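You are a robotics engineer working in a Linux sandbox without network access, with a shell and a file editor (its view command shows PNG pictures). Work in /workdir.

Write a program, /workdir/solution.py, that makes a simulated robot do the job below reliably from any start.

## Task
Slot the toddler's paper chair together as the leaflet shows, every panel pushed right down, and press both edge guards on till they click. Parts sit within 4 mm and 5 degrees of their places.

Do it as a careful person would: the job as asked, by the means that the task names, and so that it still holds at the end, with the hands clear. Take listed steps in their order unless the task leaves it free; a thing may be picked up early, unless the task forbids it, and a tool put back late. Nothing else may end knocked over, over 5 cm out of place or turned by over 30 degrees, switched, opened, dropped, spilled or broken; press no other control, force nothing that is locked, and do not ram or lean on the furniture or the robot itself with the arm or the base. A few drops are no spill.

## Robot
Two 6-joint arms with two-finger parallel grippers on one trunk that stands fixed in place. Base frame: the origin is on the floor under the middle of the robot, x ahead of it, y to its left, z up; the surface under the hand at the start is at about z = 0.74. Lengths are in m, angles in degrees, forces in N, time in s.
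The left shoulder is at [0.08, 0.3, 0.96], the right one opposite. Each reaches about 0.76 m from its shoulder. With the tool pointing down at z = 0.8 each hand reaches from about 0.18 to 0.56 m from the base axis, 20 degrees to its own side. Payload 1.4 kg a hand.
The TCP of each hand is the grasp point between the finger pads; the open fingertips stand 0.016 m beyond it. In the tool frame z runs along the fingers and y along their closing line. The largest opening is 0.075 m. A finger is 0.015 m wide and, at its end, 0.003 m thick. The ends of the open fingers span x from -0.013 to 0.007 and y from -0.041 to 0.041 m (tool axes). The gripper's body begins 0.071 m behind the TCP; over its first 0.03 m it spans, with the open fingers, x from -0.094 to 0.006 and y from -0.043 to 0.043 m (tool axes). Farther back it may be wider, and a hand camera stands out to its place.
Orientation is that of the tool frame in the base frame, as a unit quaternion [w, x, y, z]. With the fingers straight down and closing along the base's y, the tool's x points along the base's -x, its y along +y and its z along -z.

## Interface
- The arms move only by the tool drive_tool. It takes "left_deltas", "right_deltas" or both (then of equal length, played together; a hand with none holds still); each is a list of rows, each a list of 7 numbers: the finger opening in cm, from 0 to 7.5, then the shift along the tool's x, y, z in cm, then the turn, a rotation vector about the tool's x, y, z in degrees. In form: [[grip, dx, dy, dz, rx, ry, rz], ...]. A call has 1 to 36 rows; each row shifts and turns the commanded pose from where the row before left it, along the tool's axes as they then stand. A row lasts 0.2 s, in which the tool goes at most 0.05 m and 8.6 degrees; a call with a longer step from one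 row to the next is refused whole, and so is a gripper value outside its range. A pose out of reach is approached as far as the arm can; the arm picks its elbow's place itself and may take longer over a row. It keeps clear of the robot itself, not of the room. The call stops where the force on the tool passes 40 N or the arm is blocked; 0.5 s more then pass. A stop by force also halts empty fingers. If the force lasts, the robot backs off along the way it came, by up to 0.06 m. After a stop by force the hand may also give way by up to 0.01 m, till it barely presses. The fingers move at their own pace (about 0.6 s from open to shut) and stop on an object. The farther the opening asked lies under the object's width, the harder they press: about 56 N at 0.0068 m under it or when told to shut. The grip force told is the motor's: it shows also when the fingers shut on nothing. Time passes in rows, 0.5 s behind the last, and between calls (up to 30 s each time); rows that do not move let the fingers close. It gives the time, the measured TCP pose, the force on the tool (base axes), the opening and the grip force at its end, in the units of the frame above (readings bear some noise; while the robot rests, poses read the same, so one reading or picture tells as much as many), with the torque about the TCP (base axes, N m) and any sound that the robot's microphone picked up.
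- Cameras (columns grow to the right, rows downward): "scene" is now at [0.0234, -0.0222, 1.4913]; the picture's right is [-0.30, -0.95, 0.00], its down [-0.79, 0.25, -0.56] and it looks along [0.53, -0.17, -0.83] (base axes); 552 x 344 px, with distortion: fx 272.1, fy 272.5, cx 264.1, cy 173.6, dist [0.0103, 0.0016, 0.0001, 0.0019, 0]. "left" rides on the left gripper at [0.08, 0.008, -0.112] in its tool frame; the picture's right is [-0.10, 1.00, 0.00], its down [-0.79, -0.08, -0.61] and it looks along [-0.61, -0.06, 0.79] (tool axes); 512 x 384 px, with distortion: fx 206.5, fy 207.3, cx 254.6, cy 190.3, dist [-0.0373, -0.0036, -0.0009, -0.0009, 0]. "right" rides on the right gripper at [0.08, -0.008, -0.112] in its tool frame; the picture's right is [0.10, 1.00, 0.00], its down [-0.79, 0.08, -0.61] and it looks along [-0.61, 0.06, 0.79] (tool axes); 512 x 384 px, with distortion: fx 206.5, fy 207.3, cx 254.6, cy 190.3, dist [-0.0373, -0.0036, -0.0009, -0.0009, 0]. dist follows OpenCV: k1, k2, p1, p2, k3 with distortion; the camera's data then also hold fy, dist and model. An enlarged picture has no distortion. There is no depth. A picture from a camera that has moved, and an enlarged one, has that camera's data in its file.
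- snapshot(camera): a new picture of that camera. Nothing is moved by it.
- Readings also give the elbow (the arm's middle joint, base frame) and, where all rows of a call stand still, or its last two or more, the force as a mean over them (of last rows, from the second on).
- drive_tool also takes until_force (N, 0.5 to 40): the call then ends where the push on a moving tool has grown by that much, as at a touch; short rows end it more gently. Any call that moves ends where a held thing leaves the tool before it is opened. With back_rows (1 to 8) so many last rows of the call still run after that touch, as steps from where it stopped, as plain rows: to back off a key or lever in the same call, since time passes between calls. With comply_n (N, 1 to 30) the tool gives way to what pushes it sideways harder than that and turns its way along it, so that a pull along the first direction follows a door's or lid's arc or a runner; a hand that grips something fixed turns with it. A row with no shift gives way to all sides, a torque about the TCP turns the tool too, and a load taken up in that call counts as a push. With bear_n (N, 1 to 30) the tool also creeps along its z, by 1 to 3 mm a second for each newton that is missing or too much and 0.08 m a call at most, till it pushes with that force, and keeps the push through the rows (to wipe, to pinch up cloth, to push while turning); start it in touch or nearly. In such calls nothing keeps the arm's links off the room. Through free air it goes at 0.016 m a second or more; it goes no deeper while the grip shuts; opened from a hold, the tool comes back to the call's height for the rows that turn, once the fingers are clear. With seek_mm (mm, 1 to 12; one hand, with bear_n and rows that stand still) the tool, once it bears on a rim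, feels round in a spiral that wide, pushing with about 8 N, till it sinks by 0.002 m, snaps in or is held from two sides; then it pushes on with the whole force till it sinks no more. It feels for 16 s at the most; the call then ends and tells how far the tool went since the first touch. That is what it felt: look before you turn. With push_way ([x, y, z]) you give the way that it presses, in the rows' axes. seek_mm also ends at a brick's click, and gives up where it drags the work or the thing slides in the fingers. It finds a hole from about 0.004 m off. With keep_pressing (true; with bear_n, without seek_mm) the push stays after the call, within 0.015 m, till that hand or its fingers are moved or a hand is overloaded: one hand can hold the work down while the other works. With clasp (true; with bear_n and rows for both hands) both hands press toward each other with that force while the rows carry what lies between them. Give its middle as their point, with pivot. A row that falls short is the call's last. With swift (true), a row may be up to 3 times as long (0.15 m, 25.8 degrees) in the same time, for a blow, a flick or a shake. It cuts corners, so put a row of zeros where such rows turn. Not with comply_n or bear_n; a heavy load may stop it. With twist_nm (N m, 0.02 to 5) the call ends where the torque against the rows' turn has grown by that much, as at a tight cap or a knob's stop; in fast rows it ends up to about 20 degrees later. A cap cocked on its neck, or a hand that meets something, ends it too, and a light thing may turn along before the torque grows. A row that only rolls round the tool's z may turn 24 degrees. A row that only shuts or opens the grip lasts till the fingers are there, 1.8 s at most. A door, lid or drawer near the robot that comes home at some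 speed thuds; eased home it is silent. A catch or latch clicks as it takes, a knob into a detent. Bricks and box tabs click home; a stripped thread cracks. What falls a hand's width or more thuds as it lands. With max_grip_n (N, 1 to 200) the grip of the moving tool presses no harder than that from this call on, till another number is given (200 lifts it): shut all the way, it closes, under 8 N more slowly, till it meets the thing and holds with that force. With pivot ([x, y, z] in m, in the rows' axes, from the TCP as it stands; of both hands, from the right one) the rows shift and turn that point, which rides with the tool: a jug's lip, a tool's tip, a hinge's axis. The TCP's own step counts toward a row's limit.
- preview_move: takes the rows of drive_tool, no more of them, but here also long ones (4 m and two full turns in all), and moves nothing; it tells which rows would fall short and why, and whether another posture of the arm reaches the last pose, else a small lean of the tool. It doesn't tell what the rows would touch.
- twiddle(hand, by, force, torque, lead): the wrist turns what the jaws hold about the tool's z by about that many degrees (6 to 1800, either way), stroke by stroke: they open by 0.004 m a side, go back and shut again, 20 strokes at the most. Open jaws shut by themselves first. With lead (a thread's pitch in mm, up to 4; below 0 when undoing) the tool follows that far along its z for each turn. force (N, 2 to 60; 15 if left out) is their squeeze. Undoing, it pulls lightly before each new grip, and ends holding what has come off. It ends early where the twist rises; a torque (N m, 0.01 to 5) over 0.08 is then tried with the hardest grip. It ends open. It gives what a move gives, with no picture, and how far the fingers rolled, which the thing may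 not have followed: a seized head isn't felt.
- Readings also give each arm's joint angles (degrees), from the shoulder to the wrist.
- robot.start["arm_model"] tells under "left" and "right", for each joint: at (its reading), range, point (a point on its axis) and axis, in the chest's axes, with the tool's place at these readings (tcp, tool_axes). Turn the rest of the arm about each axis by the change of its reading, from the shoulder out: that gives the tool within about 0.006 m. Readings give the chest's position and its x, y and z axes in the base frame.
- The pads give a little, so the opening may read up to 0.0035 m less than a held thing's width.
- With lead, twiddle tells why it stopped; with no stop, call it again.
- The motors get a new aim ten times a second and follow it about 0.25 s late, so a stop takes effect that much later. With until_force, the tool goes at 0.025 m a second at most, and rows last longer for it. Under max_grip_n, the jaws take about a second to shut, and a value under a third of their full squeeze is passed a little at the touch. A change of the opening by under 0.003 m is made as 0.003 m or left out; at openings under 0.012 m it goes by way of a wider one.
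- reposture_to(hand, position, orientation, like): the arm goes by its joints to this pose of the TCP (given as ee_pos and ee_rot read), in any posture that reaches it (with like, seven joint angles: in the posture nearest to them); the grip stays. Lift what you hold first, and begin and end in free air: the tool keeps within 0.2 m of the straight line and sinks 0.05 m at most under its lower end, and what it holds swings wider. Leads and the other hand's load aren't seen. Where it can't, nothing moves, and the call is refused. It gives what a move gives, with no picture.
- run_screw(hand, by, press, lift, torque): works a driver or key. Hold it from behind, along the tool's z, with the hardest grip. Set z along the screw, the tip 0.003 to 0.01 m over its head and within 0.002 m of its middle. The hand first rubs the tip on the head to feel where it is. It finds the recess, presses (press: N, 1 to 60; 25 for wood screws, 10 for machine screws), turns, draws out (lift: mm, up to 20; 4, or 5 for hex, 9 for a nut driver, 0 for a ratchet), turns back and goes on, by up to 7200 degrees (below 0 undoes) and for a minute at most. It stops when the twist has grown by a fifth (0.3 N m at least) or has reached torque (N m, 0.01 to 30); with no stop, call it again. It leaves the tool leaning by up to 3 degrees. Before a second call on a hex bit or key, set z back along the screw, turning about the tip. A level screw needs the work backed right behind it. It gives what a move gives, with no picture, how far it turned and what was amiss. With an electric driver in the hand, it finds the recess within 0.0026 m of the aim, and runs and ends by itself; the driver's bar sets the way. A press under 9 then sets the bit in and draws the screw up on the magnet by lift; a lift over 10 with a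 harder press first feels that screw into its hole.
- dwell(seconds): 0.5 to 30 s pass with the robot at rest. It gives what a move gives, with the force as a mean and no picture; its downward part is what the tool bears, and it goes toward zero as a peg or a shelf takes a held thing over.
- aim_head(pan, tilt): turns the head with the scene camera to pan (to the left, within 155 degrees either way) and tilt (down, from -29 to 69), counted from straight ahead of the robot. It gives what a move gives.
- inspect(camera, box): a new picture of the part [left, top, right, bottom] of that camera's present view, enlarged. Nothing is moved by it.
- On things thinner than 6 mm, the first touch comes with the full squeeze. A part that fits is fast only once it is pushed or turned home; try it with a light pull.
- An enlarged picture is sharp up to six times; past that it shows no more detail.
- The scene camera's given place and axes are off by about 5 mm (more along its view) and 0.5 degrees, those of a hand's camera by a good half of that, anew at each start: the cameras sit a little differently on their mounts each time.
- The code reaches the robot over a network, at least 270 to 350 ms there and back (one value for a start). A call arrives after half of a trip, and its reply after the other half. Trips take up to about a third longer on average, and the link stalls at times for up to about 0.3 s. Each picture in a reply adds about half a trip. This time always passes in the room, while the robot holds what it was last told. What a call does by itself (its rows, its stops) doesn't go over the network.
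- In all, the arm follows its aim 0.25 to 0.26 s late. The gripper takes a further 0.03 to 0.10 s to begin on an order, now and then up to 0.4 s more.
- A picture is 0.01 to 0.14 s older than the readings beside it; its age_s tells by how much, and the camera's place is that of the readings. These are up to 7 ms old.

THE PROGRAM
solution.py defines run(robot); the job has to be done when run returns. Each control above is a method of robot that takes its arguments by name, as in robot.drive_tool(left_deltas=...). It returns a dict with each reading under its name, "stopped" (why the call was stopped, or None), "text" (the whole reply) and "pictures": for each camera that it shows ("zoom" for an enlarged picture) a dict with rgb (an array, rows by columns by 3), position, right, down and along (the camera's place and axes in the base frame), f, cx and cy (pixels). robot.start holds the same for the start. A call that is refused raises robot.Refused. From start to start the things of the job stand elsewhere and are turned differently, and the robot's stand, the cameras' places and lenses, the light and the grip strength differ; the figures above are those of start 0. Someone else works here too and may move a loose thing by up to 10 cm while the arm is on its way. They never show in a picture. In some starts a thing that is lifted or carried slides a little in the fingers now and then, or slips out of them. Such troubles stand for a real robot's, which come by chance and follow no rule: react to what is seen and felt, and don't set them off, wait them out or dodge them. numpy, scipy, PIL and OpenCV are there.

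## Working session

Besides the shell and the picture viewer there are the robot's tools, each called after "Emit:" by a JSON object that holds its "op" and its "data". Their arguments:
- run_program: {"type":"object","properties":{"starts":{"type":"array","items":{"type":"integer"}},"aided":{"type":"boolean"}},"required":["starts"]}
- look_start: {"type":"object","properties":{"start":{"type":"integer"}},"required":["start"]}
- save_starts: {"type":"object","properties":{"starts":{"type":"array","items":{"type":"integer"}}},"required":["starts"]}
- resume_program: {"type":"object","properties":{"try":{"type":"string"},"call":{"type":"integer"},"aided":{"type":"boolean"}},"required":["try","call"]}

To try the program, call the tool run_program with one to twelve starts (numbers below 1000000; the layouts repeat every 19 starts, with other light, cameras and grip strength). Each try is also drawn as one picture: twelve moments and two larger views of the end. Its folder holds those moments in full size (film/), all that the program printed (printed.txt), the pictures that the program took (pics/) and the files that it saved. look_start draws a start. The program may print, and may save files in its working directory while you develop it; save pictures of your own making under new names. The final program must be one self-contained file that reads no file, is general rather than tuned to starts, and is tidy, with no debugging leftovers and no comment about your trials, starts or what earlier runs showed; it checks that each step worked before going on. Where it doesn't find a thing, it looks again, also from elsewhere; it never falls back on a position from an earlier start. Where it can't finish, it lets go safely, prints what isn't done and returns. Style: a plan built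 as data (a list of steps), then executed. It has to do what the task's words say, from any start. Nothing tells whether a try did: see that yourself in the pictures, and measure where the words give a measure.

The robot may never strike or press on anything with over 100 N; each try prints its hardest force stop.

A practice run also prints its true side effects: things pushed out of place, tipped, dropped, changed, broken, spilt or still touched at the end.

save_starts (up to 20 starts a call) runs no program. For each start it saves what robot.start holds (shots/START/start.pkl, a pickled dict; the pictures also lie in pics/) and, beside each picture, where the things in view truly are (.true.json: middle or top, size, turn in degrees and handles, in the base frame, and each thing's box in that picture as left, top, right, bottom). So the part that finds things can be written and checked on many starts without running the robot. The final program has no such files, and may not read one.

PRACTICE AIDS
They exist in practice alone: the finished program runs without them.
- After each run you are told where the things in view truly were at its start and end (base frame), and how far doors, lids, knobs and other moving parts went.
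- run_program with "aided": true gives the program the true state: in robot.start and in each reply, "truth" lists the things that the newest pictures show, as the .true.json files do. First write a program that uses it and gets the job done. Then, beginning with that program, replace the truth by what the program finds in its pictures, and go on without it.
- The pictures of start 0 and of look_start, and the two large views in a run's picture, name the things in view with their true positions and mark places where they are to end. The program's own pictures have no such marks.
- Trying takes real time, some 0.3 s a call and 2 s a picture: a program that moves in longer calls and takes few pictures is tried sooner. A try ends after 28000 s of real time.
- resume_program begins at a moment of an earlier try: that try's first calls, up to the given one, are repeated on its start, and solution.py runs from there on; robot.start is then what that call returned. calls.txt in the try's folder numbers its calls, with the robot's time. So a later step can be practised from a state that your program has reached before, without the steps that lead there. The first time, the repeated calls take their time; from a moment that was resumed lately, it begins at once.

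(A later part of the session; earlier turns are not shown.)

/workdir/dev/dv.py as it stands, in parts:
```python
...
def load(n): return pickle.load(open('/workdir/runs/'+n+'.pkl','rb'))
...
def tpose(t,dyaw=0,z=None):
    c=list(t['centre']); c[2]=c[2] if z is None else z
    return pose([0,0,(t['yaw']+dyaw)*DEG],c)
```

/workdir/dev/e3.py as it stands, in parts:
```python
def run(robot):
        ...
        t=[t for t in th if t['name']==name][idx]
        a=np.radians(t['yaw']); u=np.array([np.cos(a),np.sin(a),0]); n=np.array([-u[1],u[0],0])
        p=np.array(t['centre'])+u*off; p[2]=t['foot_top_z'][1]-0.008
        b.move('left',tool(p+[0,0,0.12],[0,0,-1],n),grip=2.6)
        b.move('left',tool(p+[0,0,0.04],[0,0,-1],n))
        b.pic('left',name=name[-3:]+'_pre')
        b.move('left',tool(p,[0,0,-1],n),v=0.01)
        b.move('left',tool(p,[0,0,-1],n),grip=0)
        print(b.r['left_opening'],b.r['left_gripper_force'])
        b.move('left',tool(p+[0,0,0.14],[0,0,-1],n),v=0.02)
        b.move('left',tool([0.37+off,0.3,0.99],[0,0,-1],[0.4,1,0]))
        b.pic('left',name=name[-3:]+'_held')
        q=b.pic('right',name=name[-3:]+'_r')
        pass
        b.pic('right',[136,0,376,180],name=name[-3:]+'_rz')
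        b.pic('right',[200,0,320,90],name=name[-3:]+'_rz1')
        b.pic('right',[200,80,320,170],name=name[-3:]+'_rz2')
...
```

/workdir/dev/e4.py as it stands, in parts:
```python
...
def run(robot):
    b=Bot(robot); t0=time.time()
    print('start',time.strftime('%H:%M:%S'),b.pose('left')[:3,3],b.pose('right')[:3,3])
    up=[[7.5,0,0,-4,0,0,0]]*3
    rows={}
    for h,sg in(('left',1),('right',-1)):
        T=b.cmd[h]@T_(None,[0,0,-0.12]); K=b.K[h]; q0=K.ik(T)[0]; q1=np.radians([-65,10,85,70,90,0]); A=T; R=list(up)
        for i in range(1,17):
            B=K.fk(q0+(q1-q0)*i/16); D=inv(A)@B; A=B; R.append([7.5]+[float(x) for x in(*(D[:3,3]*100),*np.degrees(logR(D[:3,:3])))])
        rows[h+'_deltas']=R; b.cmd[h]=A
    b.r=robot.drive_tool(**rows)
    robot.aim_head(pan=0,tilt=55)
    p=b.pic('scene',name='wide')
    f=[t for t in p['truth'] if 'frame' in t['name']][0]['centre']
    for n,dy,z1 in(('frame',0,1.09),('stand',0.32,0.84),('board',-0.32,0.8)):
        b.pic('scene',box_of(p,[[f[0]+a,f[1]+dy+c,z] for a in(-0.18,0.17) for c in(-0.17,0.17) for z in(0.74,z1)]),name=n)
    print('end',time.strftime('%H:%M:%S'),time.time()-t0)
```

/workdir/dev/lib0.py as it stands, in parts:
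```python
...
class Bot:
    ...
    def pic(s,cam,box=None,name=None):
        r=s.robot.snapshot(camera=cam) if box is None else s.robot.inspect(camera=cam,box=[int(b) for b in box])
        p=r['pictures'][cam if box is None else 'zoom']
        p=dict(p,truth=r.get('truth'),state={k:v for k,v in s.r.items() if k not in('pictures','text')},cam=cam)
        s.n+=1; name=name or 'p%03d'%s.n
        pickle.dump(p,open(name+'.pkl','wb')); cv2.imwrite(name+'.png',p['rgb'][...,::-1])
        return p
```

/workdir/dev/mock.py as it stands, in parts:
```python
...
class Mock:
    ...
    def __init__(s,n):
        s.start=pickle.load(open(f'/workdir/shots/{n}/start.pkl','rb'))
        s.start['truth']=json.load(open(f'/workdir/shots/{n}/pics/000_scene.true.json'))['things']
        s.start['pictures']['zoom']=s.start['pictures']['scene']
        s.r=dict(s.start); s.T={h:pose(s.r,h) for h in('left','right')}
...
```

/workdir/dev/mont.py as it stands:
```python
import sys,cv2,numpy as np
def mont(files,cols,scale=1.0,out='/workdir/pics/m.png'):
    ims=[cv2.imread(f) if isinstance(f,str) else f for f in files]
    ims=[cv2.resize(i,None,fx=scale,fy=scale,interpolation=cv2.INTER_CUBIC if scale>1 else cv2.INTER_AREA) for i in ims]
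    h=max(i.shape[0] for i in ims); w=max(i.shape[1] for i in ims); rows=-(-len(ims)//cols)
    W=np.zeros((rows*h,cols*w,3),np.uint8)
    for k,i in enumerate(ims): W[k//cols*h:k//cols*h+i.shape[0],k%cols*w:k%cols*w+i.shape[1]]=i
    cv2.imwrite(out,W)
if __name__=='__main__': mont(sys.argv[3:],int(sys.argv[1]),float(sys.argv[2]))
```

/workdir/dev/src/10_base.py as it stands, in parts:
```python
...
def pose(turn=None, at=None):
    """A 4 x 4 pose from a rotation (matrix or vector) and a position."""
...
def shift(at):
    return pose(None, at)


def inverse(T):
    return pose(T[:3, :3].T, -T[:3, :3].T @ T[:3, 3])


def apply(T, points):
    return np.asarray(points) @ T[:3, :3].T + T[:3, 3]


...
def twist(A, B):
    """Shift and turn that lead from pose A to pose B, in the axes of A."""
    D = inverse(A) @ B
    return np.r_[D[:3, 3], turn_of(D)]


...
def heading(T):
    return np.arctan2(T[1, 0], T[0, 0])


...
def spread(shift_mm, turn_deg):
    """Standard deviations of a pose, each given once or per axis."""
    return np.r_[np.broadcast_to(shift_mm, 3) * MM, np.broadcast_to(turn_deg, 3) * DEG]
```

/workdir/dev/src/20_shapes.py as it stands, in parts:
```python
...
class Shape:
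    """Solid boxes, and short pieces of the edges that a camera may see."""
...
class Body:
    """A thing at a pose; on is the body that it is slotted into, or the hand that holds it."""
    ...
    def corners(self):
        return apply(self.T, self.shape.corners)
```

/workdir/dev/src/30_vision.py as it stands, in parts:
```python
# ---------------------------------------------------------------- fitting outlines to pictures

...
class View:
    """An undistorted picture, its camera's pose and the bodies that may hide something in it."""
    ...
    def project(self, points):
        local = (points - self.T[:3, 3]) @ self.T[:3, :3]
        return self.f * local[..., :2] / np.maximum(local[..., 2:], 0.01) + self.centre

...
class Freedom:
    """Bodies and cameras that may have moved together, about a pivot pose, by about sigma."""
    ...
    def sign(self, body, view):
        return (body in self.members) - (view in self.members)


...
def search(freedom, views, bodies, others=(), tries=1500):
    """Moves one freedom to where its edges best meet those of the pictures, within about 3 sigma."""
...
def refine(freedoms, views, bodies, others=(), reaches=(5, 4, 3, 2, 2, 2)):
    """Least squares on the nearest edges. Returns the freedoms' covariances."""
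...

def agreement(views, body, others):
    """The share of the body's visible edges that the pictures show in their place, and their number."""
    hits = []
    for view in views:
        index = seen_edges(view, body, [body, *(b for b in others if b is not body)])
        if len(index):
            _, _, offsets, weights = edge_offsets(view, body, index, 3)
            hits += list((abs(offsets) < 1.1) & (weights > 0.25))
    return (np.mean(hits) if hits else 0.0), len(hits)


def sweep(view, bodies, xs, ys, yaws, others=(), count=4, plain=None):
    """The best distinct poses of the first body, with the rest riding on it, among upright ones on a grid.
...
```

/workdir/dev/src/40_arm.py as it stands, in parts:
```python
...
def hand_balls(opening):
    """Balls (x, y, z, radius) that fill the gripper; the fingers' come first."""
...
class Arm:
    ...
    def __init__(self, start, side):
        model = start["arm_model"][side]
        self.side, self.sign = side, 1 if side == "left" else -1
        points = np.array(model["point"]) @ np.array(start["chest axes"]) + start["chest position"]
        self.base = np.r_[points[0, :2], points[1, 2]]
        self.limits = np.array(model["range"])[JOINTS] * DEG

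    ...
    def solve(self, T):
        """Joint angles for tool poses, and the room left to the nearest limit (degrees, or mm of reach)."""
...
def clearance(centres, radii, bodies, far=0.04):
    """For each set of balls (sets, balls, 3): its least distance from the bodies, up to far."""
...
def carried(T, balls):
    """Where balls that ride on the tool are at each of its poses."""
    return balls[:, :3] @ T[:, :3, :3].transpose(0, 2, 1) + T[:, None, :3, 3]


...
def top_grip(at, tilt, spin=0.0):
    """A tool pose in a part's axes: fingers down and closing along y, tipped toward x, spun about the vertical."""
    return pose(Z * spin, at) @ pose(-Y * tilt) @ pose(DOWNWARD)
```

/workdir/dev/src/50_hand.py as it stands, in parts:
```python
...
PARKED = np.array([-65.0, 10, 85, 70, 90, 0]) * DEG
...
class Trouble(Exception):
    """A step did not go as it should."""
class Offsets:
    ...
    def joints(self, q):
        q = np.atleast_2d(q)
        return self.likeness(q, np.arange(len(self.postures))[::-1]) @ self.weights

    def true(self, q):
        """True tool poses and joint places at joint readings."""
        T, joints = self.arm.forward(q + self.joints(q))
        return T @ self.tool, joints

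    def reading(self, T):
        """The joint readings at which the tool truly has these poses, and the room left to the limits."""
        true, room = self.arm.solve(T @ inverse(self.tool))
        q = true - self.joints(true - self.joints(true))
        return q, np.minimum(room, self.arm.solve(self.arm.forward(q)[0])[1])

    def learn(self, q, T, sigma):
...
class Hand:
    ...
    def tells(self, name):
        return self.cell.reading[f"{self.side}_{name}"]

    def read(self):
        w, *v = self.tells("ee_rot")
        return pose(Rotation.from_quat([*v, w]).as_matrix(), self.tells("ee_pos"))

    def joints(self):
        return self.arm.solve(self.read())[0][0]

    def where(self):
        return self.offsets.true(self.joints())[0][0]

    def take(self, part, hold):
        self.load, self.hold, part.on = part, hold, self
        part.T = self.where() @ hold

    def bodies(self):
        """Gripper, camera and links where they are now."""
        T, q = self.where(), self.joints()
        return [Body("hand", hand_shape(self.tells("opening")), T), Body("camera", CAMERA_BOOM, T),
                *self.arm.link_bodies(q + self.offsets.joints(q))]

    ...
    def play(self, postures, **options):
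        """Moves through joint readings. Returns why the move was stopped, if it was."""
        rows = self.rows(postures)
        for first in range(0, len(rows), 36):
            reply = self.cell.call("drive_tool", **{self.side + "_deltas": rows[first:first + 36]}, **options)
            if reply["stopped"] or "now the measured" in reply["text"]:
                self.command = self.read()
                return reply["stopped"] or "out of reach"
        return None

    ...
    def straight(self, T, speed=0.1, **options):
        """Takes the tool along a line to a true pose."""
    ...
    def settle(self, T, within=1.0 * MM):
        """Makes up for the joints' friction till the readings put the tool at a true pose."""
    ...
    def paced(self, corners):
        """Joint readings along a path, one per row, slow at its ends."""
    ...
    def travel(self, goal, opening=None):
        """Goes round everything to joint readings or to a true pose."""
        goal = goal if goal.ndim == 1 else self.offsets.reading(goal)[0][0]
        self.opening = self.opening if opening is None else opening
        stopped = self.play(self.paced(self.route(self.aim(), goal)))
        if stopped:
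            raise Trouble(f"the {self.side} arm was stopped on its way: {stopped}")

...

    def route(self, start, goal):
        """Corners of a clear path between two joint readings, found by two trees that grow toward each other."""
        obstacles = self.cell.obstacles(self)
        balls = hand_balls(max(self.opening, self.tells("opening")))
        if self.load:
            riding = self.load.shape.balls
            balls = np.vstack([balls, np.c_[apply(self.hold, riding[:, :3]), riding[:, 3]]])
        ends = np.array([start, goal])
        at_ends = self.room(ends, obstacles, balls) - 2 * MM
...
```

```bash
cd /workdir/dev; cat > src/60_cell.py <<'E'
# ---------------------------------------------------------------- what stands where

TABLE_TOP = 0.74
HEAD_TILT = 53
ON_TABLE = spread([2, 2, 0.3], [0.05, 0.05, 0.4])
TABLE = Body("table", Shape([((-300, 1500), (-1500, 1500), (640, 740))]), np.eye(4))
TRUNK = Body("trunk", Shape([((-300, 110), (-170, 170), (740, 1700))]), np.eye(4))
RACK = [("rear bar", BAR, 0, -119, "brown"), ("front bar", BAR, 0, -85, "brown"),  # panels in the stand's axes
        ("right rib", RIB, 40, -51, "brown"), ("middle rib", RIB, 40, -17, "brown"), ("left rib", RIB, 40, 17, "brown"),
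        ("yellow slat", SLAT, 0, 51, "yellow"), ("green slat", SLAT, 0, 85, "green"), ("red slat", SLAT, 0, 119, "red")]


def camera_pose(picture):
    axes = np.array([picture["right"], picture["down"], picture["along"]]).T
    return pose(Rotation.from_matrix(axes).as_matrix(), picture["position"])


class Cell:
    """The robot and everything on its table."""

    def __init__(self, robot):
        self.robot, self.reading = robot, dict(robot.start)
        self.left, self.right = self.hands = Hand(self, "left"), Hand(self, "right")
        self.head_fix, self.wide = np.eye(4), None
        self.frame = Body("frame", FRAME, shift(Z * TABLE_TOP))
        self.stand = Body("stand", STAND, shift(Z * TABLE_TOP), "grey")
        self.things = [self.frame, self.stand] + [
            Body(name, shape, self.stand.T @ shift([x * MM, y * MM, STAND.hull[1, 2] - shape.hull[0, 2]]), colour, self.stand)
            for name, shape, x, y, colour in RACK]
        self.beyond = []

    def call(self, control, **arguments):
        try:
            reply = getattr(self.robot, control)(**arguments)
        except self.robot.Refused as refusal:
            raise Trouble(f"{control} was refused: {refusal}") from None
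        self.reading.update(reply)
        for hand in self.hands:
            if hand.load:
                hand.load.T = hand.where() @ hand.hold
        return reply

    def named(self, name):
        return next(body for body in self.things if body.name == name)

    def group(self, body):
        return [body] + [part for part in self.things if part.on is body]

    def obstacles(self, hand, but=None):
        other = self.hands[hand is self.left]
        return [TABLE, TRUNK, *self.beyond, *other.bodies(), *(b for b in self.things if b.on is not hand and b is not but)]

    # ------------------------------------------------------------ pictures

    def head_view(self, points=None, least=0):
        """The scene camera's picture, enlarged on these points if any are given."""
        if points is None:
            picture = self.call("snapshot", camera="scene")["pictures"]["scene"]
        else:
            pixels = self.wide.project(points)
            middle = (pixels.max(0) + pixels.min(0)) / 2
            half = self.wide.size / 2 * np.clip(((np.ptp(pixels, axis=0) + 12) / self.wide.size).max(), max(1 / 6, least), 1)
            middle = middle.clip(half, self.wide.size - half)
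            box = np.r_[middle - half, middle + half].astype(int).tolist()
            picture = self.call("inspect", camera="scene", box=box)["pictures"]["zoom"]
        return View(picture, camera_pose(picture) @ self.head_fix, self.left.bodies() + self.right.bodies())

    def hand_view(self, hand, box=None):
        if box is None:
            picture = self.call("snapshot", camera=hand.side)["pictures"][hand.side]
        else:
            picture = self.call("inspect", camera=hand.side, box=box)["pictures"]["zoom"]
        covers = hand.bodies()[:1] + self.hands[hand is self.left].bodies()
        return View(picture, hand.where() @ inverse(hand.read()) @ camera_pose(picture), covers)

    def observe(self, hand, points, loose=(), boxes=(None,)):
        """Corrects the places of a hand, its load and the things around from new pictures, and returns these.

        The scene camera is enlarged on points. loose pairs single parts with how far they may be off.
        """
        near = [self.hand_view(hand, box) for box in boxes]
        views = near + [self.head_view(points)]
        standing = [b for b in self.things if b.on is not hand]
        tool = Body("tool", None, hand.where())
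        whole = Freedom([tool, *near, *(v.covers[0] for v in near), hand.load or tool][:None if hand.load else -1], tool.T,
                        spread(4, 1.2) if hand.offsets.seen else spread(8, 2.5))
        freedoms = [Freedom(self.group(b), b.T, ON_TABLE) for b in standing if not b.on] + [whole]
        search(whole, near, standing, [hand.load] if hand.load else [], 1500 if hand.offsets.seen else 6000)
        singles = [Freedom([part], part.T, sigma) for part, sigma in loose]
        if hand.load:
            singles.append(Freedom([hand.load], tool.T, IN_HAND))
        for single in singles:
            search(single, views, single.members, self.things)
        sigmas = refine(freedoms + singles, views, self.things)
        share, count = agreement(near, standing, self.things)
        if share < 0.5 or count < 30:
            raise Trouble(f"the {hand.side} hand's camera does not show what it should")
        hand.offsets.learn(hand.joints(), tool.T, sigmas[len(freedoms) - 1])
        if hand.load:
            hand.hold = inverse(hand.where()) @ hand.load.T
        return views

    # ------------------------------------------------------------ finding things

    def find(self, body, xs, ys, yaws):
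        """Finds the frame or the stand, with all that is slotted into it."""
        group = self.group(body)
        for T in sweep(self.wide, group, xs, ys, yaws * DEG):
            motion = T @ inverse(body.T)
            for member in group:
                member.T = motion @ member.T
            view = self.head_view(np.vstack([member.corners() for member in group]))
            freedom = Freedom(group, body.T, spread([6, 6, 0.1], [0.01, 0.01, 1.5]))
            search(freedom, [view], group)
            camera = Freedom([view], view.T, spread([4, 4, 7], 0.4) * (0.1 if self.beyond else 1))
            before = view.T
            refine([freedom, camera], [view], group)
            if agreement([view], group, group)[0] > 0.55:
                view.T = before
                return view
        raise Trouble(f"the {body.name} is not found")

    def find_furniture(self):
        """Finds frame and stand, and levels the scene camera by them."""
        views = [self.find(self.frame, np.arange(0.28, 0.7, 0.008), np.arange(-0.28, 0.3, 0.008), np.arange(-42, 43, 3))]
        views.append(self.find(self.stand, np.arange(0.26, 0.7, 0.01), self.frame.T[1, 3] + np.arange(0.22, 0.5, 0.006),
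                               np.arange(-27, 28, 3)))
        before = views[0].T
        freedoms = [Freedom(self.group(b), b.T, spread([8, 8, 0.1], [0.01, 0.01, 1.5])) for b in (self.frame, self.stand)]
        freedoms.append(Freedom(views, before, spread([4, 4, 7], 0.4) * (0.1 if self.beyond else 1)))
        refine(freedoms, views, self.group(self.frame) + self.group(self.stand), reaches=(7, 6, 5, 4, 3, 2, 2, 2))
        self.head_fix = self.head_fix @ inverse(before) @ views[0].T
        self.wide.T = self.wide.T @ inverse(before) @ views[0].T

    def find_channels(self, count):
        """Finds the channels that still lie to the right of the frame."""
        probe = Body("channel", CHANNEL, shift(Z * (TABLE_TOP + 0.009 - CHANNEL.hull[0, 2])))
        top = np.array(list(itertools.product(np.linspace(-135, 135, 10), (-15, 0, 15), [26.5]))) * MM
        places = sweep(self.wide, [probe], np.arange(0.24, 0.7, 0.008), np.arange(-0.75, self.frame.T[1, 3] - 0.1, 0.005),
                       np.arange(-45, 46, 3) * DEG, self.things, count + 3, top)
        view = self.head_view(np.vstack([apply(T, CHANNEL.corners) for T in places[:count]]))
        found = []
        for T in places:
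            channel = Body("channel", CHANNEL, T)
            freedom = Freedom([channel], T @ shift(Z * CHANNEL.hull[1, 2]), spread([6, 5, 2], [5, 0.4, 2]))
            search(freedom, [view], [channel], self.things + found, 900)
            refine([freedom], [view], [channel], self.things + found)
            apart = clearance(apply(channel.T, CHANNEL.inside)[None], np.zeros(48), found)[0] > 0
            if len(found) < count and apart and agreement([view], [channel], self.things + found)[0] > 0.6:
                found.append(channel)
        if len(found) < count:
            raise Trouble("a channel is not found")
        self.things += found

    def survey(self):
        """With both arms parked: finds everything that is not in a hand."""
        self.wide = self.head_view()
        self.things = [b for b in self.things if b.on or b in (self.frame, self.stand)]
        self.find_furniture()
        missing = len(CHANNEL_X) - sum(b.shape is CHANNEL for b in self.things)
        if missing:
            self.find_channels(missing)
        if not self.beyond:
            self.beyond = self.unknown_ground()

    def unknown_ground(self):
        """Boxes that keep the arms from whatever else stands behind the channels or left of the stand."""
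        back = max(b.corners()[:, 0].max() for b in self.things if b.shape is CHANNEL) / MM + 30
        side, left = (f(b.corners()[:, 1]) / MM for f, b in ((np.min, self.frame), (np.max, self.stand)))
        return [Body("beyond", Shape([box]), np.eye(4)) for box in (((back, 1200), (-900, side - 30), (740, 1010)),
                                                                  ((100, 1200), (left + 50, 1200), (740, 870)))]

    def begin(self):
        """Raises both hands, swings them out of the scene camera's way and looks at the table."""
        rows = {}
        for hand in self.hands:
            raised = hand.arm.solve(shift(Z * 0.12) @ hand.command)[0][0]
            rows[hand.side + "_deltas"] = hand.rows(hand.paced([hand.aim(), raised, PARKED]))
        length = max(map(len, rows.values()))
        self.call("drive_tool", **{k: r + [[r[-1][0], 0, 0, 0, 0, 0, 0]] * (length - len(r)) for k, r in rows.items()})
        self.call("aim_head", pan=0, tilt=HEAD_TILT)
        self.survey()


IN_HAND = spread([3, 2, 3], [0.6, 2.5, 0.6])

E
python3 - <<'E'
s=open('src/30_vision.py').read()
s=s.replace('''def agreement(views, body, others):
    """The share of the body's visible edges that the pictures show in their place, and their number."""
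    hits = []
    for view in views:
        index''','''def agreement(views, bodies, others):
    """The share of the bodies' visible edges that the pictures show in their place, and their number."""
    hits = []
    for view, body in itertools.product(views, bodies):
        index''')
open('src/30_vision.py','w').write(s)
s=open('src/60_cell.py').read()
s=s.replace('''        whole = Freedom([tool, *near, *(v.covers[0] for v in near), hand.load or tool][:None if hand.load else -1], tool.T,
''','''        held = [hand.load] if hand.load else []
        whole = Freedom([tool, *near, *(v.covers[0] for v in near), *held], tool.T,
''')
s=s.replace("search(whole, near, standing, [hand.load] if hand.load else [], ","search(whole, near, standing, held, ")
s=s.replace('''        if hand.load:
            singles.append(Freedom([hand.load], tool.T, IN_HAND))
''','''        singles += [Freedom([part], tool.T, IN_HAND) for part in held]
''')
s=s.replace('''

IN_HAND = spread([3, 2, 3], [0.6, 2.5, 0.6])
''','\n')
s=s.replace("TABLE = Body(","IN_HAND = spread([3, 2, 3], [0.6, 2.5, 0.6])\nTABLE = Body(",1)
open('src/60_cell.py','w').write(s)
E
```

```text
(no output)
```

```bash
cd /workdir/dev; python3 - <<'E'
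s=open('src/50_hand.py').read()
s=s.replace('''    def route(self''','''    def ease(self, *stations):
        """For candidate tool poses at several stations, each given with an opening and its obstacles:
        the least room to limits (degrees) and obstacles (mm). The fingertips may come closer."""
        least = np.full(len(stations[0][0]), 15.0)
        for poses, opening, obstacles in stations:
            q, room = self.offsets.reading(poses)
            least, balls = np.minimum(least, room), hand_balls(opening)
            balls[balls[:, 2] > -0.03, 3] -= 8 * MM
            hopeful = np.flatnonzero(least > -3)
            for some in np.array_split(hopeful, len(hopeful) // 100 + 1) if len(hopeful) else ():
                least[some] = np.minimum(least[some], self.room(q[some], obstacles, balls) / MM)
        return least

    def route(self''')
open('src/50_hand.py','w').write(s)
E
cat > src/70_panels.py <<'E'
# ---------------------------------------------------------------- slotting parts in from above

HALF_TURN = pose(Z * np.pi)
PANEL_SPREAD = spread([3, 1, 0.5], [1.5, 0.3, 0.4])
SEATED_SPREAD = spread([1.5, 1.5, 4], [1.5, 1.5, 0.4])


class Kind:
    """How a kind of part is taken from above and slotted in (mm)."""

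    def __init__(self, side, width, opening, depth, spots, stroke, release=0, grip=200, loose=PANEL_SPREAD):
        self.side, self.spots, self.grip, self.loose = side, spots, grip, loose
        self.width, self.opening, self.depth, self.stroke, self.release = (v * MM for v in (width, opening, depth, stroke, release))


KINDS = {BAR: Kind("left", 6, 26, 8, (-90, -30, 30, 90), 90),
         RIB: Kind("left", 6, 26, 8, (-75, -25, 25, 75), 70),
         SLAT: Kind("left", 6, 26, 6, range(-120, 121, 15), 45),
         CHANNEL: Kind("right", 48, 66, -3, range(-105, 106, 15), 47, 15, 30, spread([4, 3, 1.5], [3, 0.4, 1.5]))}


def raised(T, height):
    return shift(Z * height) @ T


def top_grips(shape):
    """Candidate tool poses on a part's top edge, and what each costs."""
    kind = KINDS[shape]
    options = list(itertools.product(kind.spots, range(-35, 61, 5), (0, 180)))
    grips = np.array([top_grip([0, 0, 0], tilt * DEG, spin * DEG) for _, tilt, spin in options])
    grips[:, :3, 3] = [(spot * MM, 0, shape.hull[1, 2] - kind.depth) for spot, *_ in options]
    balls = hand_balls(kind.width)
    balls = balls[balls[:, 2] < -0.07]
    free = clearance(carried(grips, balls), balls[:, 3], [Body("part", shape, np.eye(4))]) > 4 * MM
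    return grips[free], np.array([abs(spot) / 40 + abs(tilt) / 25 for spot, tilt, _ in options])[free]


def plan_top_grip(cell, part, place, frame=None):
    """The best grip for taking a part and slotting it in: its ease, the tool's pose on the part, the part's place."""
    kind = KINDS[part.shape]
    hand = getattr(cell, kind.side)
    obstacles, (grips, costs) = cell.obstacles(hand, part), top_grips(part.shape)
    taking = hand.ease((part.T @ grips, kind.opening, obstacles), (raised(part.T @ grips, 0.1), kind.opening, []))
    grips, costs, taking = grips[taking > -3], costs[taking > -3], taking[taking > -3]
    best = [(-99, -99, None, None)]
    for way in (place, place @ HALF_TURN) if len(grips) else ():
        poses = cell.frame.T @ way @ grips
        ease = np.minimum(taking, hand.ease((raised(poses, kind.release), kind.width + 0.012, obstacles),
                                            (raised(poses, kind.stroke + 0.015), kind.width, obstacles)))
        k = (ease - costs * (ease > 4) * 0.7 - 4 * (ease <= 4)).argmax()
        best.append((ease[k] - 0.7 * costs[k], ease[k], grips[k], way))
    return max(best, key=lambda option: option[0])[1:]


def get_bearings(cell, hand, over):
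    """Before a hand's first job: looks down on things from high above, to learn how far its readings are off."""
    if not hand.offsets.seen:
        middle = over.T[:3, 3]
        hand.travel(top_grip([min(middle[0], 0.46), middle[1], 0.97], 0))
        cell.observe(hand, over.corners())


def close_in(cell, hand, goal, points, loose=(), within=3 * MM):
    """Looks and corrects till the tool truly stands at the pose that goal() gives."""
    for _ in range(4):
        views = cell.observe(hand, points(), loose)
        for part in [part for part, _ in loose] + ([hand.load] if hand.load else []):
            share, count = agreement(views, [part], cell.things)
            if share < 0.5 or count < 8:
                raise Trouble(f"the {part.name} is not where it was")
        off = np.linalg.norm(twist(hand.where(), goal()) * [1, 1, 1, 0.14, 0.14, 0.14])
        if off > within:
            hand.straight(goal())
        hand.settle(goal())
        if off < 2 * within:
            return
    raise Trouble(f"the {hand.side} hand does not come to rest in its place")


def take_from_above(cell, part, grip):
    kind = KINDS[part.shape]
    hand = getattr(cell, kind.side)
    hand.travel(raised(part.T @ grip, 0.055), kind.opening)
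    close_in(cell, hand, lambda: raised(part.T @ grip, 0.04), part.corners, [(part, kind.loose)], 6 * MM)
    if hand.straight(part.T @ grip, until_force=14):
        hand.straight(raised(hand.where(), 0.04))
        raise Trouble(f"the fingers met something on their way down to the {part.name}")
    hand.settle(part.T @ grip, 2 * MM)
    hold = inverse(hand.where()) @ part.T
    if abs(hand.grip(0, max_grip_n=kind.grip) - kind.width + MM) > 3 * MM:
        hand.grip(kind.opening)
        hand.straight(raised(hand.where(), 0.04))
        raise Trouble(f"the fingers did not close on the {part.name}")
    hand.take(part, centred(hold))
    hand.straight(raised(hand.where(), 0.1), 0.15)


def centred(hold):
    """A part's pose in the tool once the fingers have squared it between them."""
    across = hold[:3, abs(hold[1, :3]).argmax()]
    hold = pose(np.cross(across, Y * np.sign(across[1]))) @ hold
    return shift(-Y * hold[1, 3]) @ hold


def let_go(hand, on, by=0.012):
    part = hand.load
    hand.load, part.on = None, on
    hand.grip(min(0.075, hand.tells("opening") + by))


def slot_in(cell, part, place):
    """Takes a cross bar, rib or channel and lowers it into its slots."""
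    kind = KINDS[part.shape]
    hand = getattr(cell, kind.side)
    get_bearings(cell, hand, part.on or part)
    ease, grip, way = plan_top_grip(cell, part, place)
    if ease < 0:
        raise Trouble(f"the {part.name} cannot be reached")
    take_from_above(cell, part, grip)

    def above(height):
        return raised(cell.frame.T @ way @ inverse(hand.hold), height)

    hand.travel(above(kind.stroke + 0.03))
    close_in(cell, hand, lambda: above(kind.stroke + 0.008), lambda: around(cell, part))
    stopped = hand.straight(above(kind.release - 0.004 * (not kind.release)), until_force=15)
    print("   lowered", stopped, (twist(cell.frame.T @ way, part.T) * [1e3, 1e3, 1e3, 57, 57, 57]).round(1), hand.tells("contact_force"))
    let_go(hand, cell.frame)
    hand.straight(raised(hand.where(), 0.05))
    part.T = cell.frame.T @ way
    cell.observe(hand, around(cell, part), [(part, SEATED_SPREAD)])
    print("   seated", (twist(cell.frame.T @ way, part.T) * [1e3, 1e3, 1e3, 57, 57, 57]).round(1))


def around(cell, part):
    """Points that the scene camera should take in to show a part and the chair under it."""
    seat = list(itertools.product((-0.148, 0.148), (-0.125, 0.125), [SEAT * MM - 0.04]))
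    return np.vstack([part.corners(), apply(cell.frame.T, seat)])


def in_chair(x, y, z, turn=0):
    return pose(Z * turn * DEG, np.array([x, y, z]) * MM)


E
cat > devwrap.py <<'E'

# ================================================================ DEV ONLY
import pickle as _pk, time as _tm, base64 as _b64, traceback as _tb, sys as _sys, types as _ty, io as _io
_SH = dict(FRAME=FRAME, BAR=BAR, RIB=RIB, SLAT=SLAT, CHANNEL=CHANNEL, GUARD=GUARD, STAND=STAND, CAMERA_BOOM=CAMERA_BOOM)
_CL = {k: v for k, v in list(globals().items()) if isinstance(v, type) and v.__module__ == Body.__module__}
class _P(_pk.Pickler):
    def persistent_id(s, o):
        if isinstance(o, Shape):
            for k, v in _SH.items():
                if o is v: return 'S' + k
        if isinstance(o, type) and _CL.get(o.__name__) is o: return 'C' + o.__name__
        if isinstance(o, _Rob): return 'R'
    def reducer_override(s, o):
        if type(o) is View:
            d = {k: v for k, v in o.__dict__.items() if k not in ('maps', 'tones', 'rgb')}
            return _blank, (), dict(d, png=cv2.imencode('.png', o.rgb)[1].tobytes())
        return NotImplemented
def _blank(): return View.__new__(View)
def _set(s, d):
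    s.__dict__.update(d); s.rgb = cv2.imdecode(np.frombuffer(s.__dict__.pop('png'), 'u1'), 1); s.maps = {}
    s.tones = cv2.GaussianBlur(np.log(s.rgb.astype(np.float32) + 12), (0, 0), 0.8)
View.__setstate__ = _set
_P.persistent_id0 = _P.persistent_id
_P.persistent_id = lambda s, o: 'B' if o is _blank else _P.persistent_id0(s, o)
def _dumps(o):
    f = _io.BytesIO(); _P(f, 4).dump(o); return f.getvalue()
def _loads(b, rob=None):
    u = _pk.Unpickler(_io.BytesIO(b))
    u.persistent_load = lambda k: _blank if k == 'B' else rob if k == 'R' else _SH[k[1:]] if k[0] == 'S' else _CL[k[1:]]
    return u.load()
class _Rob:
    def __init__(s, robot):
        s.robot, s.start, s.Refused, s.n, s.truth, s.log = robot, robot.start, robot.Refused, 0, robot.start.get('truth'), open('log.pkl', 'ab')
        s.notes = open('notes.txt', 'a')
    def __getattr__(s, name):
        def f(**k):
            s.n += 1
            r = getattr(s.robot, name)(**k)
            if r.get('pictures') and r.get('truth'): s.truth = r['truth']
            c = _DEV.get('cell')
            _pk.dump((s.n, name, k, {a: b for a, b in r.items() if a != 'pictures'}, c and [h.command for h in c.hands]), s.log); s.log.flush()
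            if r.get('stopped') or 'sound' in r.get('text', '').lower() or 'now the measured' in r.get('text', ''):
                _note('call', s.n, name, [l[:200] for l in r['text'].split('\n') if not l.startswith(('left', 'right', 'chest', 'head', 'clock'))])
            return r
        return f
_DEV = {}
def _note(*a):
    r = _DEV['rob']; r.notes.write(' '.join(map(str, a)) + '\n'); r.notes.flush()
def _tw(v): return ' '.join('%.1f' % x for x in v * [1e3, 1e3, 1e3, 57.3, 57.3, 57.3])
_observe0 = Cell.observe
def _observe(s, hand, *a, **k):
    T0, H0, F0 = hand.where(), hand.hold, s.frame.T
    taken = []
    for m in ('hand_view', 'head_view'):
        def g(*a, m=m, **k):
            v = getattr(Cell, m)(s, *a, **k); taken.append(v)
            if m == 'head_view':
                keep = {x: s.__dict__.pop(x) for x in ('hand_view', 'head_view', 'wide')}; rd = s.reading; s.reading = _lite(rd)
                open('obs%03d.pkl' % s.robot.n, 'wb').write(_dumps((s, hand, taken, obs_args)))
                s.__dict__.update(keep); s.reading = rd
            return v
        setattr(s, m, g)
    obs_args = (a, k)
    try:
        return _observe0(s, hand, *a, **k)
    finally:
        del s.hand_view, s.head_view
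        st = [b for b in s.things if b.on is not hand]
        ag = lambda v, b: '%.2f/%d' % agreement(v, b, s.things)
        fo = [hand.load] if hand.load else [p for p, _ in (a[1] if len(a) > 1 else k.get('loose', ()))]
        _note('obs', s.robot.n, hand.side[0], 'hand', _tw(twist(T0, hand.where())), '| hold', _tw(twist(inverse(H0), inverse(hand.hold))) if hand.load else '',
              '| all', ag(taken[:1], st), ag(taken[-1:], st), 'part', ag(taken[:1], fo), ag(taken[-1:], fo), '| fr', _tw(twist(F0, s.frame.T))[:9])
Cell.observe = _observe
def _lite(r): return {k: v for k, v in r.items() if k != 'pictures'}
def _check(cell, tag):
    rd = cell.reading; cell.reading = _lite(rd)
    open('ck_%s.pkl' % tag, 'wb').write(_dumps(cell)); cell.reading = rd
    _note('== checkpoint', tag, 'call', cell.robot.n, 'clock', rd.get('clock'), _tm.strftime('%H:%M:%S'))
def _cell(robot):
    rob = _DEV['rob'] = _Rob(robot)
    if _CK:
        cell = _loads(_b64.b64decode(_CK), rob); cell.reading.update(robot.start); rob.n = _CKN
    else:
        cell = Cell(rob)
    _DEV['cell'] = cell
    return cell
def _rel(cell):
    """truth of the parts in chair axes"""
    cell.head_view(); T = cell.robot.truth
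    if not T: return
    f = [t for t in T if 'frame' in t['name']][0]; F = inverse(pose(Z * (f['yaw'] + 90) * DEG, [*f['centre'][:2], .74]))
    for t in T:
        p = apply(F, t['centre']) * 1e3
        if abs(p[1]) < 150 and p[2] > 60 and t is not f: print('   T', t['name'][-6:], p.round().astype(int), (t['yaw'] - f['yaw']) % 180, t['tilt'], end=';')
    print()
def _layout(robot):
    f = [t for t in robot.start['truth'] if 'frame' in t['name']][0]['centre']
    L = [(.41,-.103),(.572,-.097),(.413,-.021),(.374,.083),(.441,-.021),(.481,.047),(.471,.028),(.448,-.05),(.421,.05),(.566,-.082),(.428,-.059),(.492,-.004),(.414,.015),(.48,.081),(.496,.012),(.475,-.088),(.493,.143),(.444,.027),(.431,.017)]
    return int(np.linalg.norm(np.array(L) - f[:2], axis=1).argmin())
_CK, _CKN = None, 0
E
cat > build.py <<'E'
"""build.py [experiment.py] [runfolder tag]: writes /workdir/solution.py; 'final' = no dev code"""
import sys,glob,base64,re
src=''.join(open(f).read() for f in sorted(glob.glob('/workdir/dev/src/[1-9]*.py')))
a=sys.argv[1:]
if a[0]!='final':
    src+=open('/workdir/dev/devwrap.py').read()
    if len(a)>1:
        d='/workdir/runs/'+a[1]; n=re.findall(r'== checkpoint %s call (\d+)'%a[2],open(d+'/notes.txt').read())[-1]
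        src+="_CK, _CKN = %r, %s\n"%(base64.b64encode(open(d+'/ck_%s.pkl'%a[2],'rb').read()),n); print('resume at call',n)
    src+=open('/workdir/dev/'+a[0]).read()
open('/workdir/solution.py','w').write(src.rstrip()+'\n')
E
cat > x1.py <<'E'
def run(robot):
    cell=_cell(robot); lay=_layout(robot)
    try:
        cell.begin(); _check(cell,'begin')
        print('frame',cell.frame.T[:3,3].round(4),round(heading(cell.frame.T)/DEG,1),'fix',_tw(twist(np.eye(4),cell.head_fix)))
        chans=sorted([b for b in cell.things if b.shape is CHANNEL],key=lambda b:-b.T[1,3])
        plan=[(cell.named(n),in_chair(x,0,109,90)) for n,x in(('rear bar',BAR_X[1]),('front bar',BAR_X[0]))]
        plan+=[(cell.named(n),in_chair(-33.5,y,119)) for n,y in zip(('right rib','middle rib','left rib'),RIB_Y)]
        plan+=[(b,in_chair(x,0,133.5,90)) for b,x in zip(chans,CHANNEL_X[::-1])]
        if lay in (8,12): plan=plan[:3]
        else: plan=plan[5:7]
        for k,(part,place) in enumerate(plan):
            print(part.name); slot_in(cell,part,place); _check(cell,str(k))
        for h in cell.hands: h.travel(PARKED)
    except Exception: print(_tb.format_exc()[-700:])
    _rel(cell)
E
python3 build.py x1.py; python3 -c "
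import runpy; runpy.run_path('/workdir/solution.py'); print('ok')"
```

```text
ok
```

```bash
cd /workdir/dev; cat > sim.py <<'E'
"""kinematic mock, no vision"""
from dv import *
import dv
class Mock:
    class Refused(Exception): pass
    def __init__(s,n):
        s.start=pickle.load(open(f'/workdir/shots/{n}/start.pkl','rb')); s.n=n
        s.truth=json.load(open(f'/workdir/shots/{n}/pics/000_scene.true.json'))['things']
        s.r=dict(s.start,text='',stopped=None); s.clock=0; s.calls=0; s.width=lambda h:0
        s.T={h:pose(Rotation.from_quat([*s.r[h+'_ee_rot'][1:],s.r[h+'_ee_rot'][0]]).as_matrix(),s.r[h+'_ee_pos']) for h in('left','right')}
    def drive_tool(s,left_deltas=(),right_deltas=(),**k):
        s.r=dict(s.r); s.clock+=.85+.2*max(len(left_deltas),len(right_deltas)); s.calls+=1
        for h,rows in(('left',left_deltas),('right',right_deltas)):
            assert len(rows)<=36
            for r in rows:
                assert np.linalg.norm(r[1:4])<=5 and np.linalg.norm(r[4:])<=8.6 and 0<=r[0]<=7.5,r
                if 'until_force' in k: s.clock+=max(0,np.linalg.norm(r[1:4])/2.5-.2)
                s.T[h]=s.T[h]@pose(np.radians(r[4:]),np.array(r[1:4])/100); s.r[h+'_opening']=r[0]/100 or s.width(h)
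            q=Rotation.from_matrix(s.T[h][:3,:3]).as_quat(); s.r[h+'_ee_pos']=s.T[h][:3,3].copy(); s.r[h+'_ee_rot']=[q[3],*q[:3]]
        return s.r
    def __getattr__(s,n): return lambda **k:s.r
def survey(c):
    if c.beyond: return
    g=lambda n:[t for t in c.robot.truth if n in t['name']]
    c.frame.T=tpose(g('frame')[0],90,.74); b=dict(min(g('bar'),key=lambda t:t['centre'][1])); b['yaw']=(b['yaw']+90)%180-90
    M=tpose(b,0,.74)@shift([0,.119,0])@inverse(c.stand.T)
    for m in c.group(c.stand): m.T=M@m.T
    for t in g('channel'):
        t=dict(t); t['yaw']=(t['yaw']+90)%180-90; c.things.append(Body('channel',CHANNEL,tpose(t)@pose(X*t['tilt']*DEG*(-1 if t['centre'][1]>c.frame.T[1,3]-.3 else 1))))
    for t in g('guard'): c.things.append(Body('guard',GUARD,tpose(t,90)@pose(X*t['tilt']*DEG*np.random.default_rng(t['yaw']+200).choice([-1,1])),'green'))
    c.beyond=c.unknown_ground()
def observe(c,hand,*a,**k):
    c.robot.clock+=1.5
    hand.offsets.learn(hand.joints(),hand.read(),spread(1,.2)); return []
def patch():
    Cell.survey=survey; Cell.observe=observe; dv.agreement=lambda *a:(1,100)
def new(n):
    patch(); m=Mock(n); c=Cell(m)
    def width(h):
        T=m.T[h]; o=[b for b in c.things if b.shape not in(FRAME,STAND)]
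        b=min(o,key=lambda b:clearance(T[None,None,:3,3],np.zeros(1),[b])[0]); y=abs(inverse(b.T)[:3,:3]@T[:3,1])
        return np.ptp(b.shape.hull,axis=0)[y.argmax()]-.001
    m.width=width; c.begin(); return c
E
cat > t2.py <<'E'
from sim import *
import io,contextlib
for n in map(int,sys.argv[1:]):
    cell=new(n); out=[]
    chans=sorted([b for b in cell.things if b.shape is CHANNEL],key=lambda b:-b.T[1,3])
    plan=[(cell.named(n),in_chair(x,0,109,90)) for n,x in(('rear bar',BAR_X[1]),('front bar',BAR_X[0]))]
    plan+=[(cell.named(n),in_chair(-33.5,y,119)) for n,y in zip(('right rib','middle rib','left rib'),RIB_Y)]
    plan+=[(b,in_chair(x,0,133.5,90)) for b,x in zip(chans,CHANNEL_X[::-1])]
    for k,(part,place) in enumerate(plan):
        t0=time.process_time(); c0=cell.robot.clock
        try:
            if k==5: cell.left.travel(PARKED)
            e,g,w=plan_top_grip(cell,part,place)
            with contextlib.redirect_stdout(io.StringIO()): slot_in(cell,part,place)
            out.append('%.0f(%.0f,%.0f) %.0fs/%.1f'%(e,g[0,3]/MM,np.arcsin(g[0,2])/DEG,cell.robot.clock-c0,time.process_time()-t0))
        except Trouble as t:
            out.append(str(t)); part.T=cell.frame.T@place; part.on=cell.frame; cell.left.load=cell.right.load=None
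    print(n,' | '.join(out))
E
time python3 t2.py 8 12 3 0
```

```text
Traceback (most recent call last):
  File "/workdir/dev/t2.py", line 4, in <module>
    cell=new(n); out=[]
  File "/workdir/dev/sim.py", line 43, in new
    m.width=width; c.begin(); return c
                   ~~~~~~~^^
  File "/workdir/dev/src/60_cell.py", line 183, in begin
    self.survey()
    ~~~~~~~~~~~^^
  File "/workdir/dev/sim.py", line 30, in survey
    for t in g('guard'): c.things.append(Body('guard',GUARD,tpose(t,90)@pose(X*t['tilt']*DEG*np.random.default_rng(t['yaw']+200).choice([-1,1])),'green'))
                                                                                             ~~~~~~~~~~~~~~~~~~~~~^^^^^^^^^^^^^^
  File "numpy/random/_generator.pyx", line 5082, in numpy.random._generator.default_rng
  File "numpy/random/_pcg64.pyx", line 123, in numpy.random._pcg64.PCG64.__init__
  File "numpy/random/bit_generator.pyx", line 535, in numpy.random.bit_generator.BitGenerator.__init__
  File "numpy/random/bit_generator.pyx", line 307, in numpy.random.bit_generator.SeedSequence.__init__
TypeError: SeedSequence expects int or sequence of ints for entropy not 112.0

real	0m0.579s
user	0m0.693s
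sys	0m0.049s
```

```bash
cd /workdir/dev; sed -i "s/default_rng(t\['yaw'\]+200)/default_rng(int(t['yaw'])+200)/" sim.py; time python3 t2.py 8 12 3 0
```

```text
8 15(-30,30) 40s/0.9 | 15(-30,20) 31s/0.7 | 10(25,20) 32s/0.8 | 15(25,15) 34s/1.0 | 15(-25,10) 31s/0.7 | 5(15,40) 44s/4.4 | 13(-30,50) 36s/2.8 | 12(-45,45) 31s/1.6 | 13(-30,50) 29s/1.2
12 12(-30,40) 35s/0.9 | 15(-30,25) 32s/0.8 | 4(75,30) 30s/0.5 | 14(25,15) 34s/0.9 | 15(25,15) 29s/0.8 | 4(-30,20) 44s/5.5 | 12(-15,45) 31s/1.8 | 13(-30,50) 43s/1.6 | 15(-45,60) 39s/1.5
3 15(-30,20) 37s/0.8 | 15(-30,15) 33s/1.0 | 10(25,10) 32s/1.2 | 15(25,10) 33s/0.8 | 15(-25,5) 32s/0.9 | 11(0,40) 43s/2.9 | 12(-75,45) 35s/3.4 | 11(-90,35) 30s/1.3 | 9(-90,35) 30s/1.2
0 13(-30,40) 37s/6.0 | the left arm finds no clear way | the right rib cannot be reached | the middle rib cannot be reached | the left arm finds no clear way | the left arm finds no clear way | 12(-60,45) 34s/2.0 | the right arm finds no clear way | the right arm finds no clear way
real	1m26.157s
user	1m24.241s
sys	0m0.555s
```

```bash
cd /workdir/dev
python3 build.py x1.py
```

```text
(no output)
```

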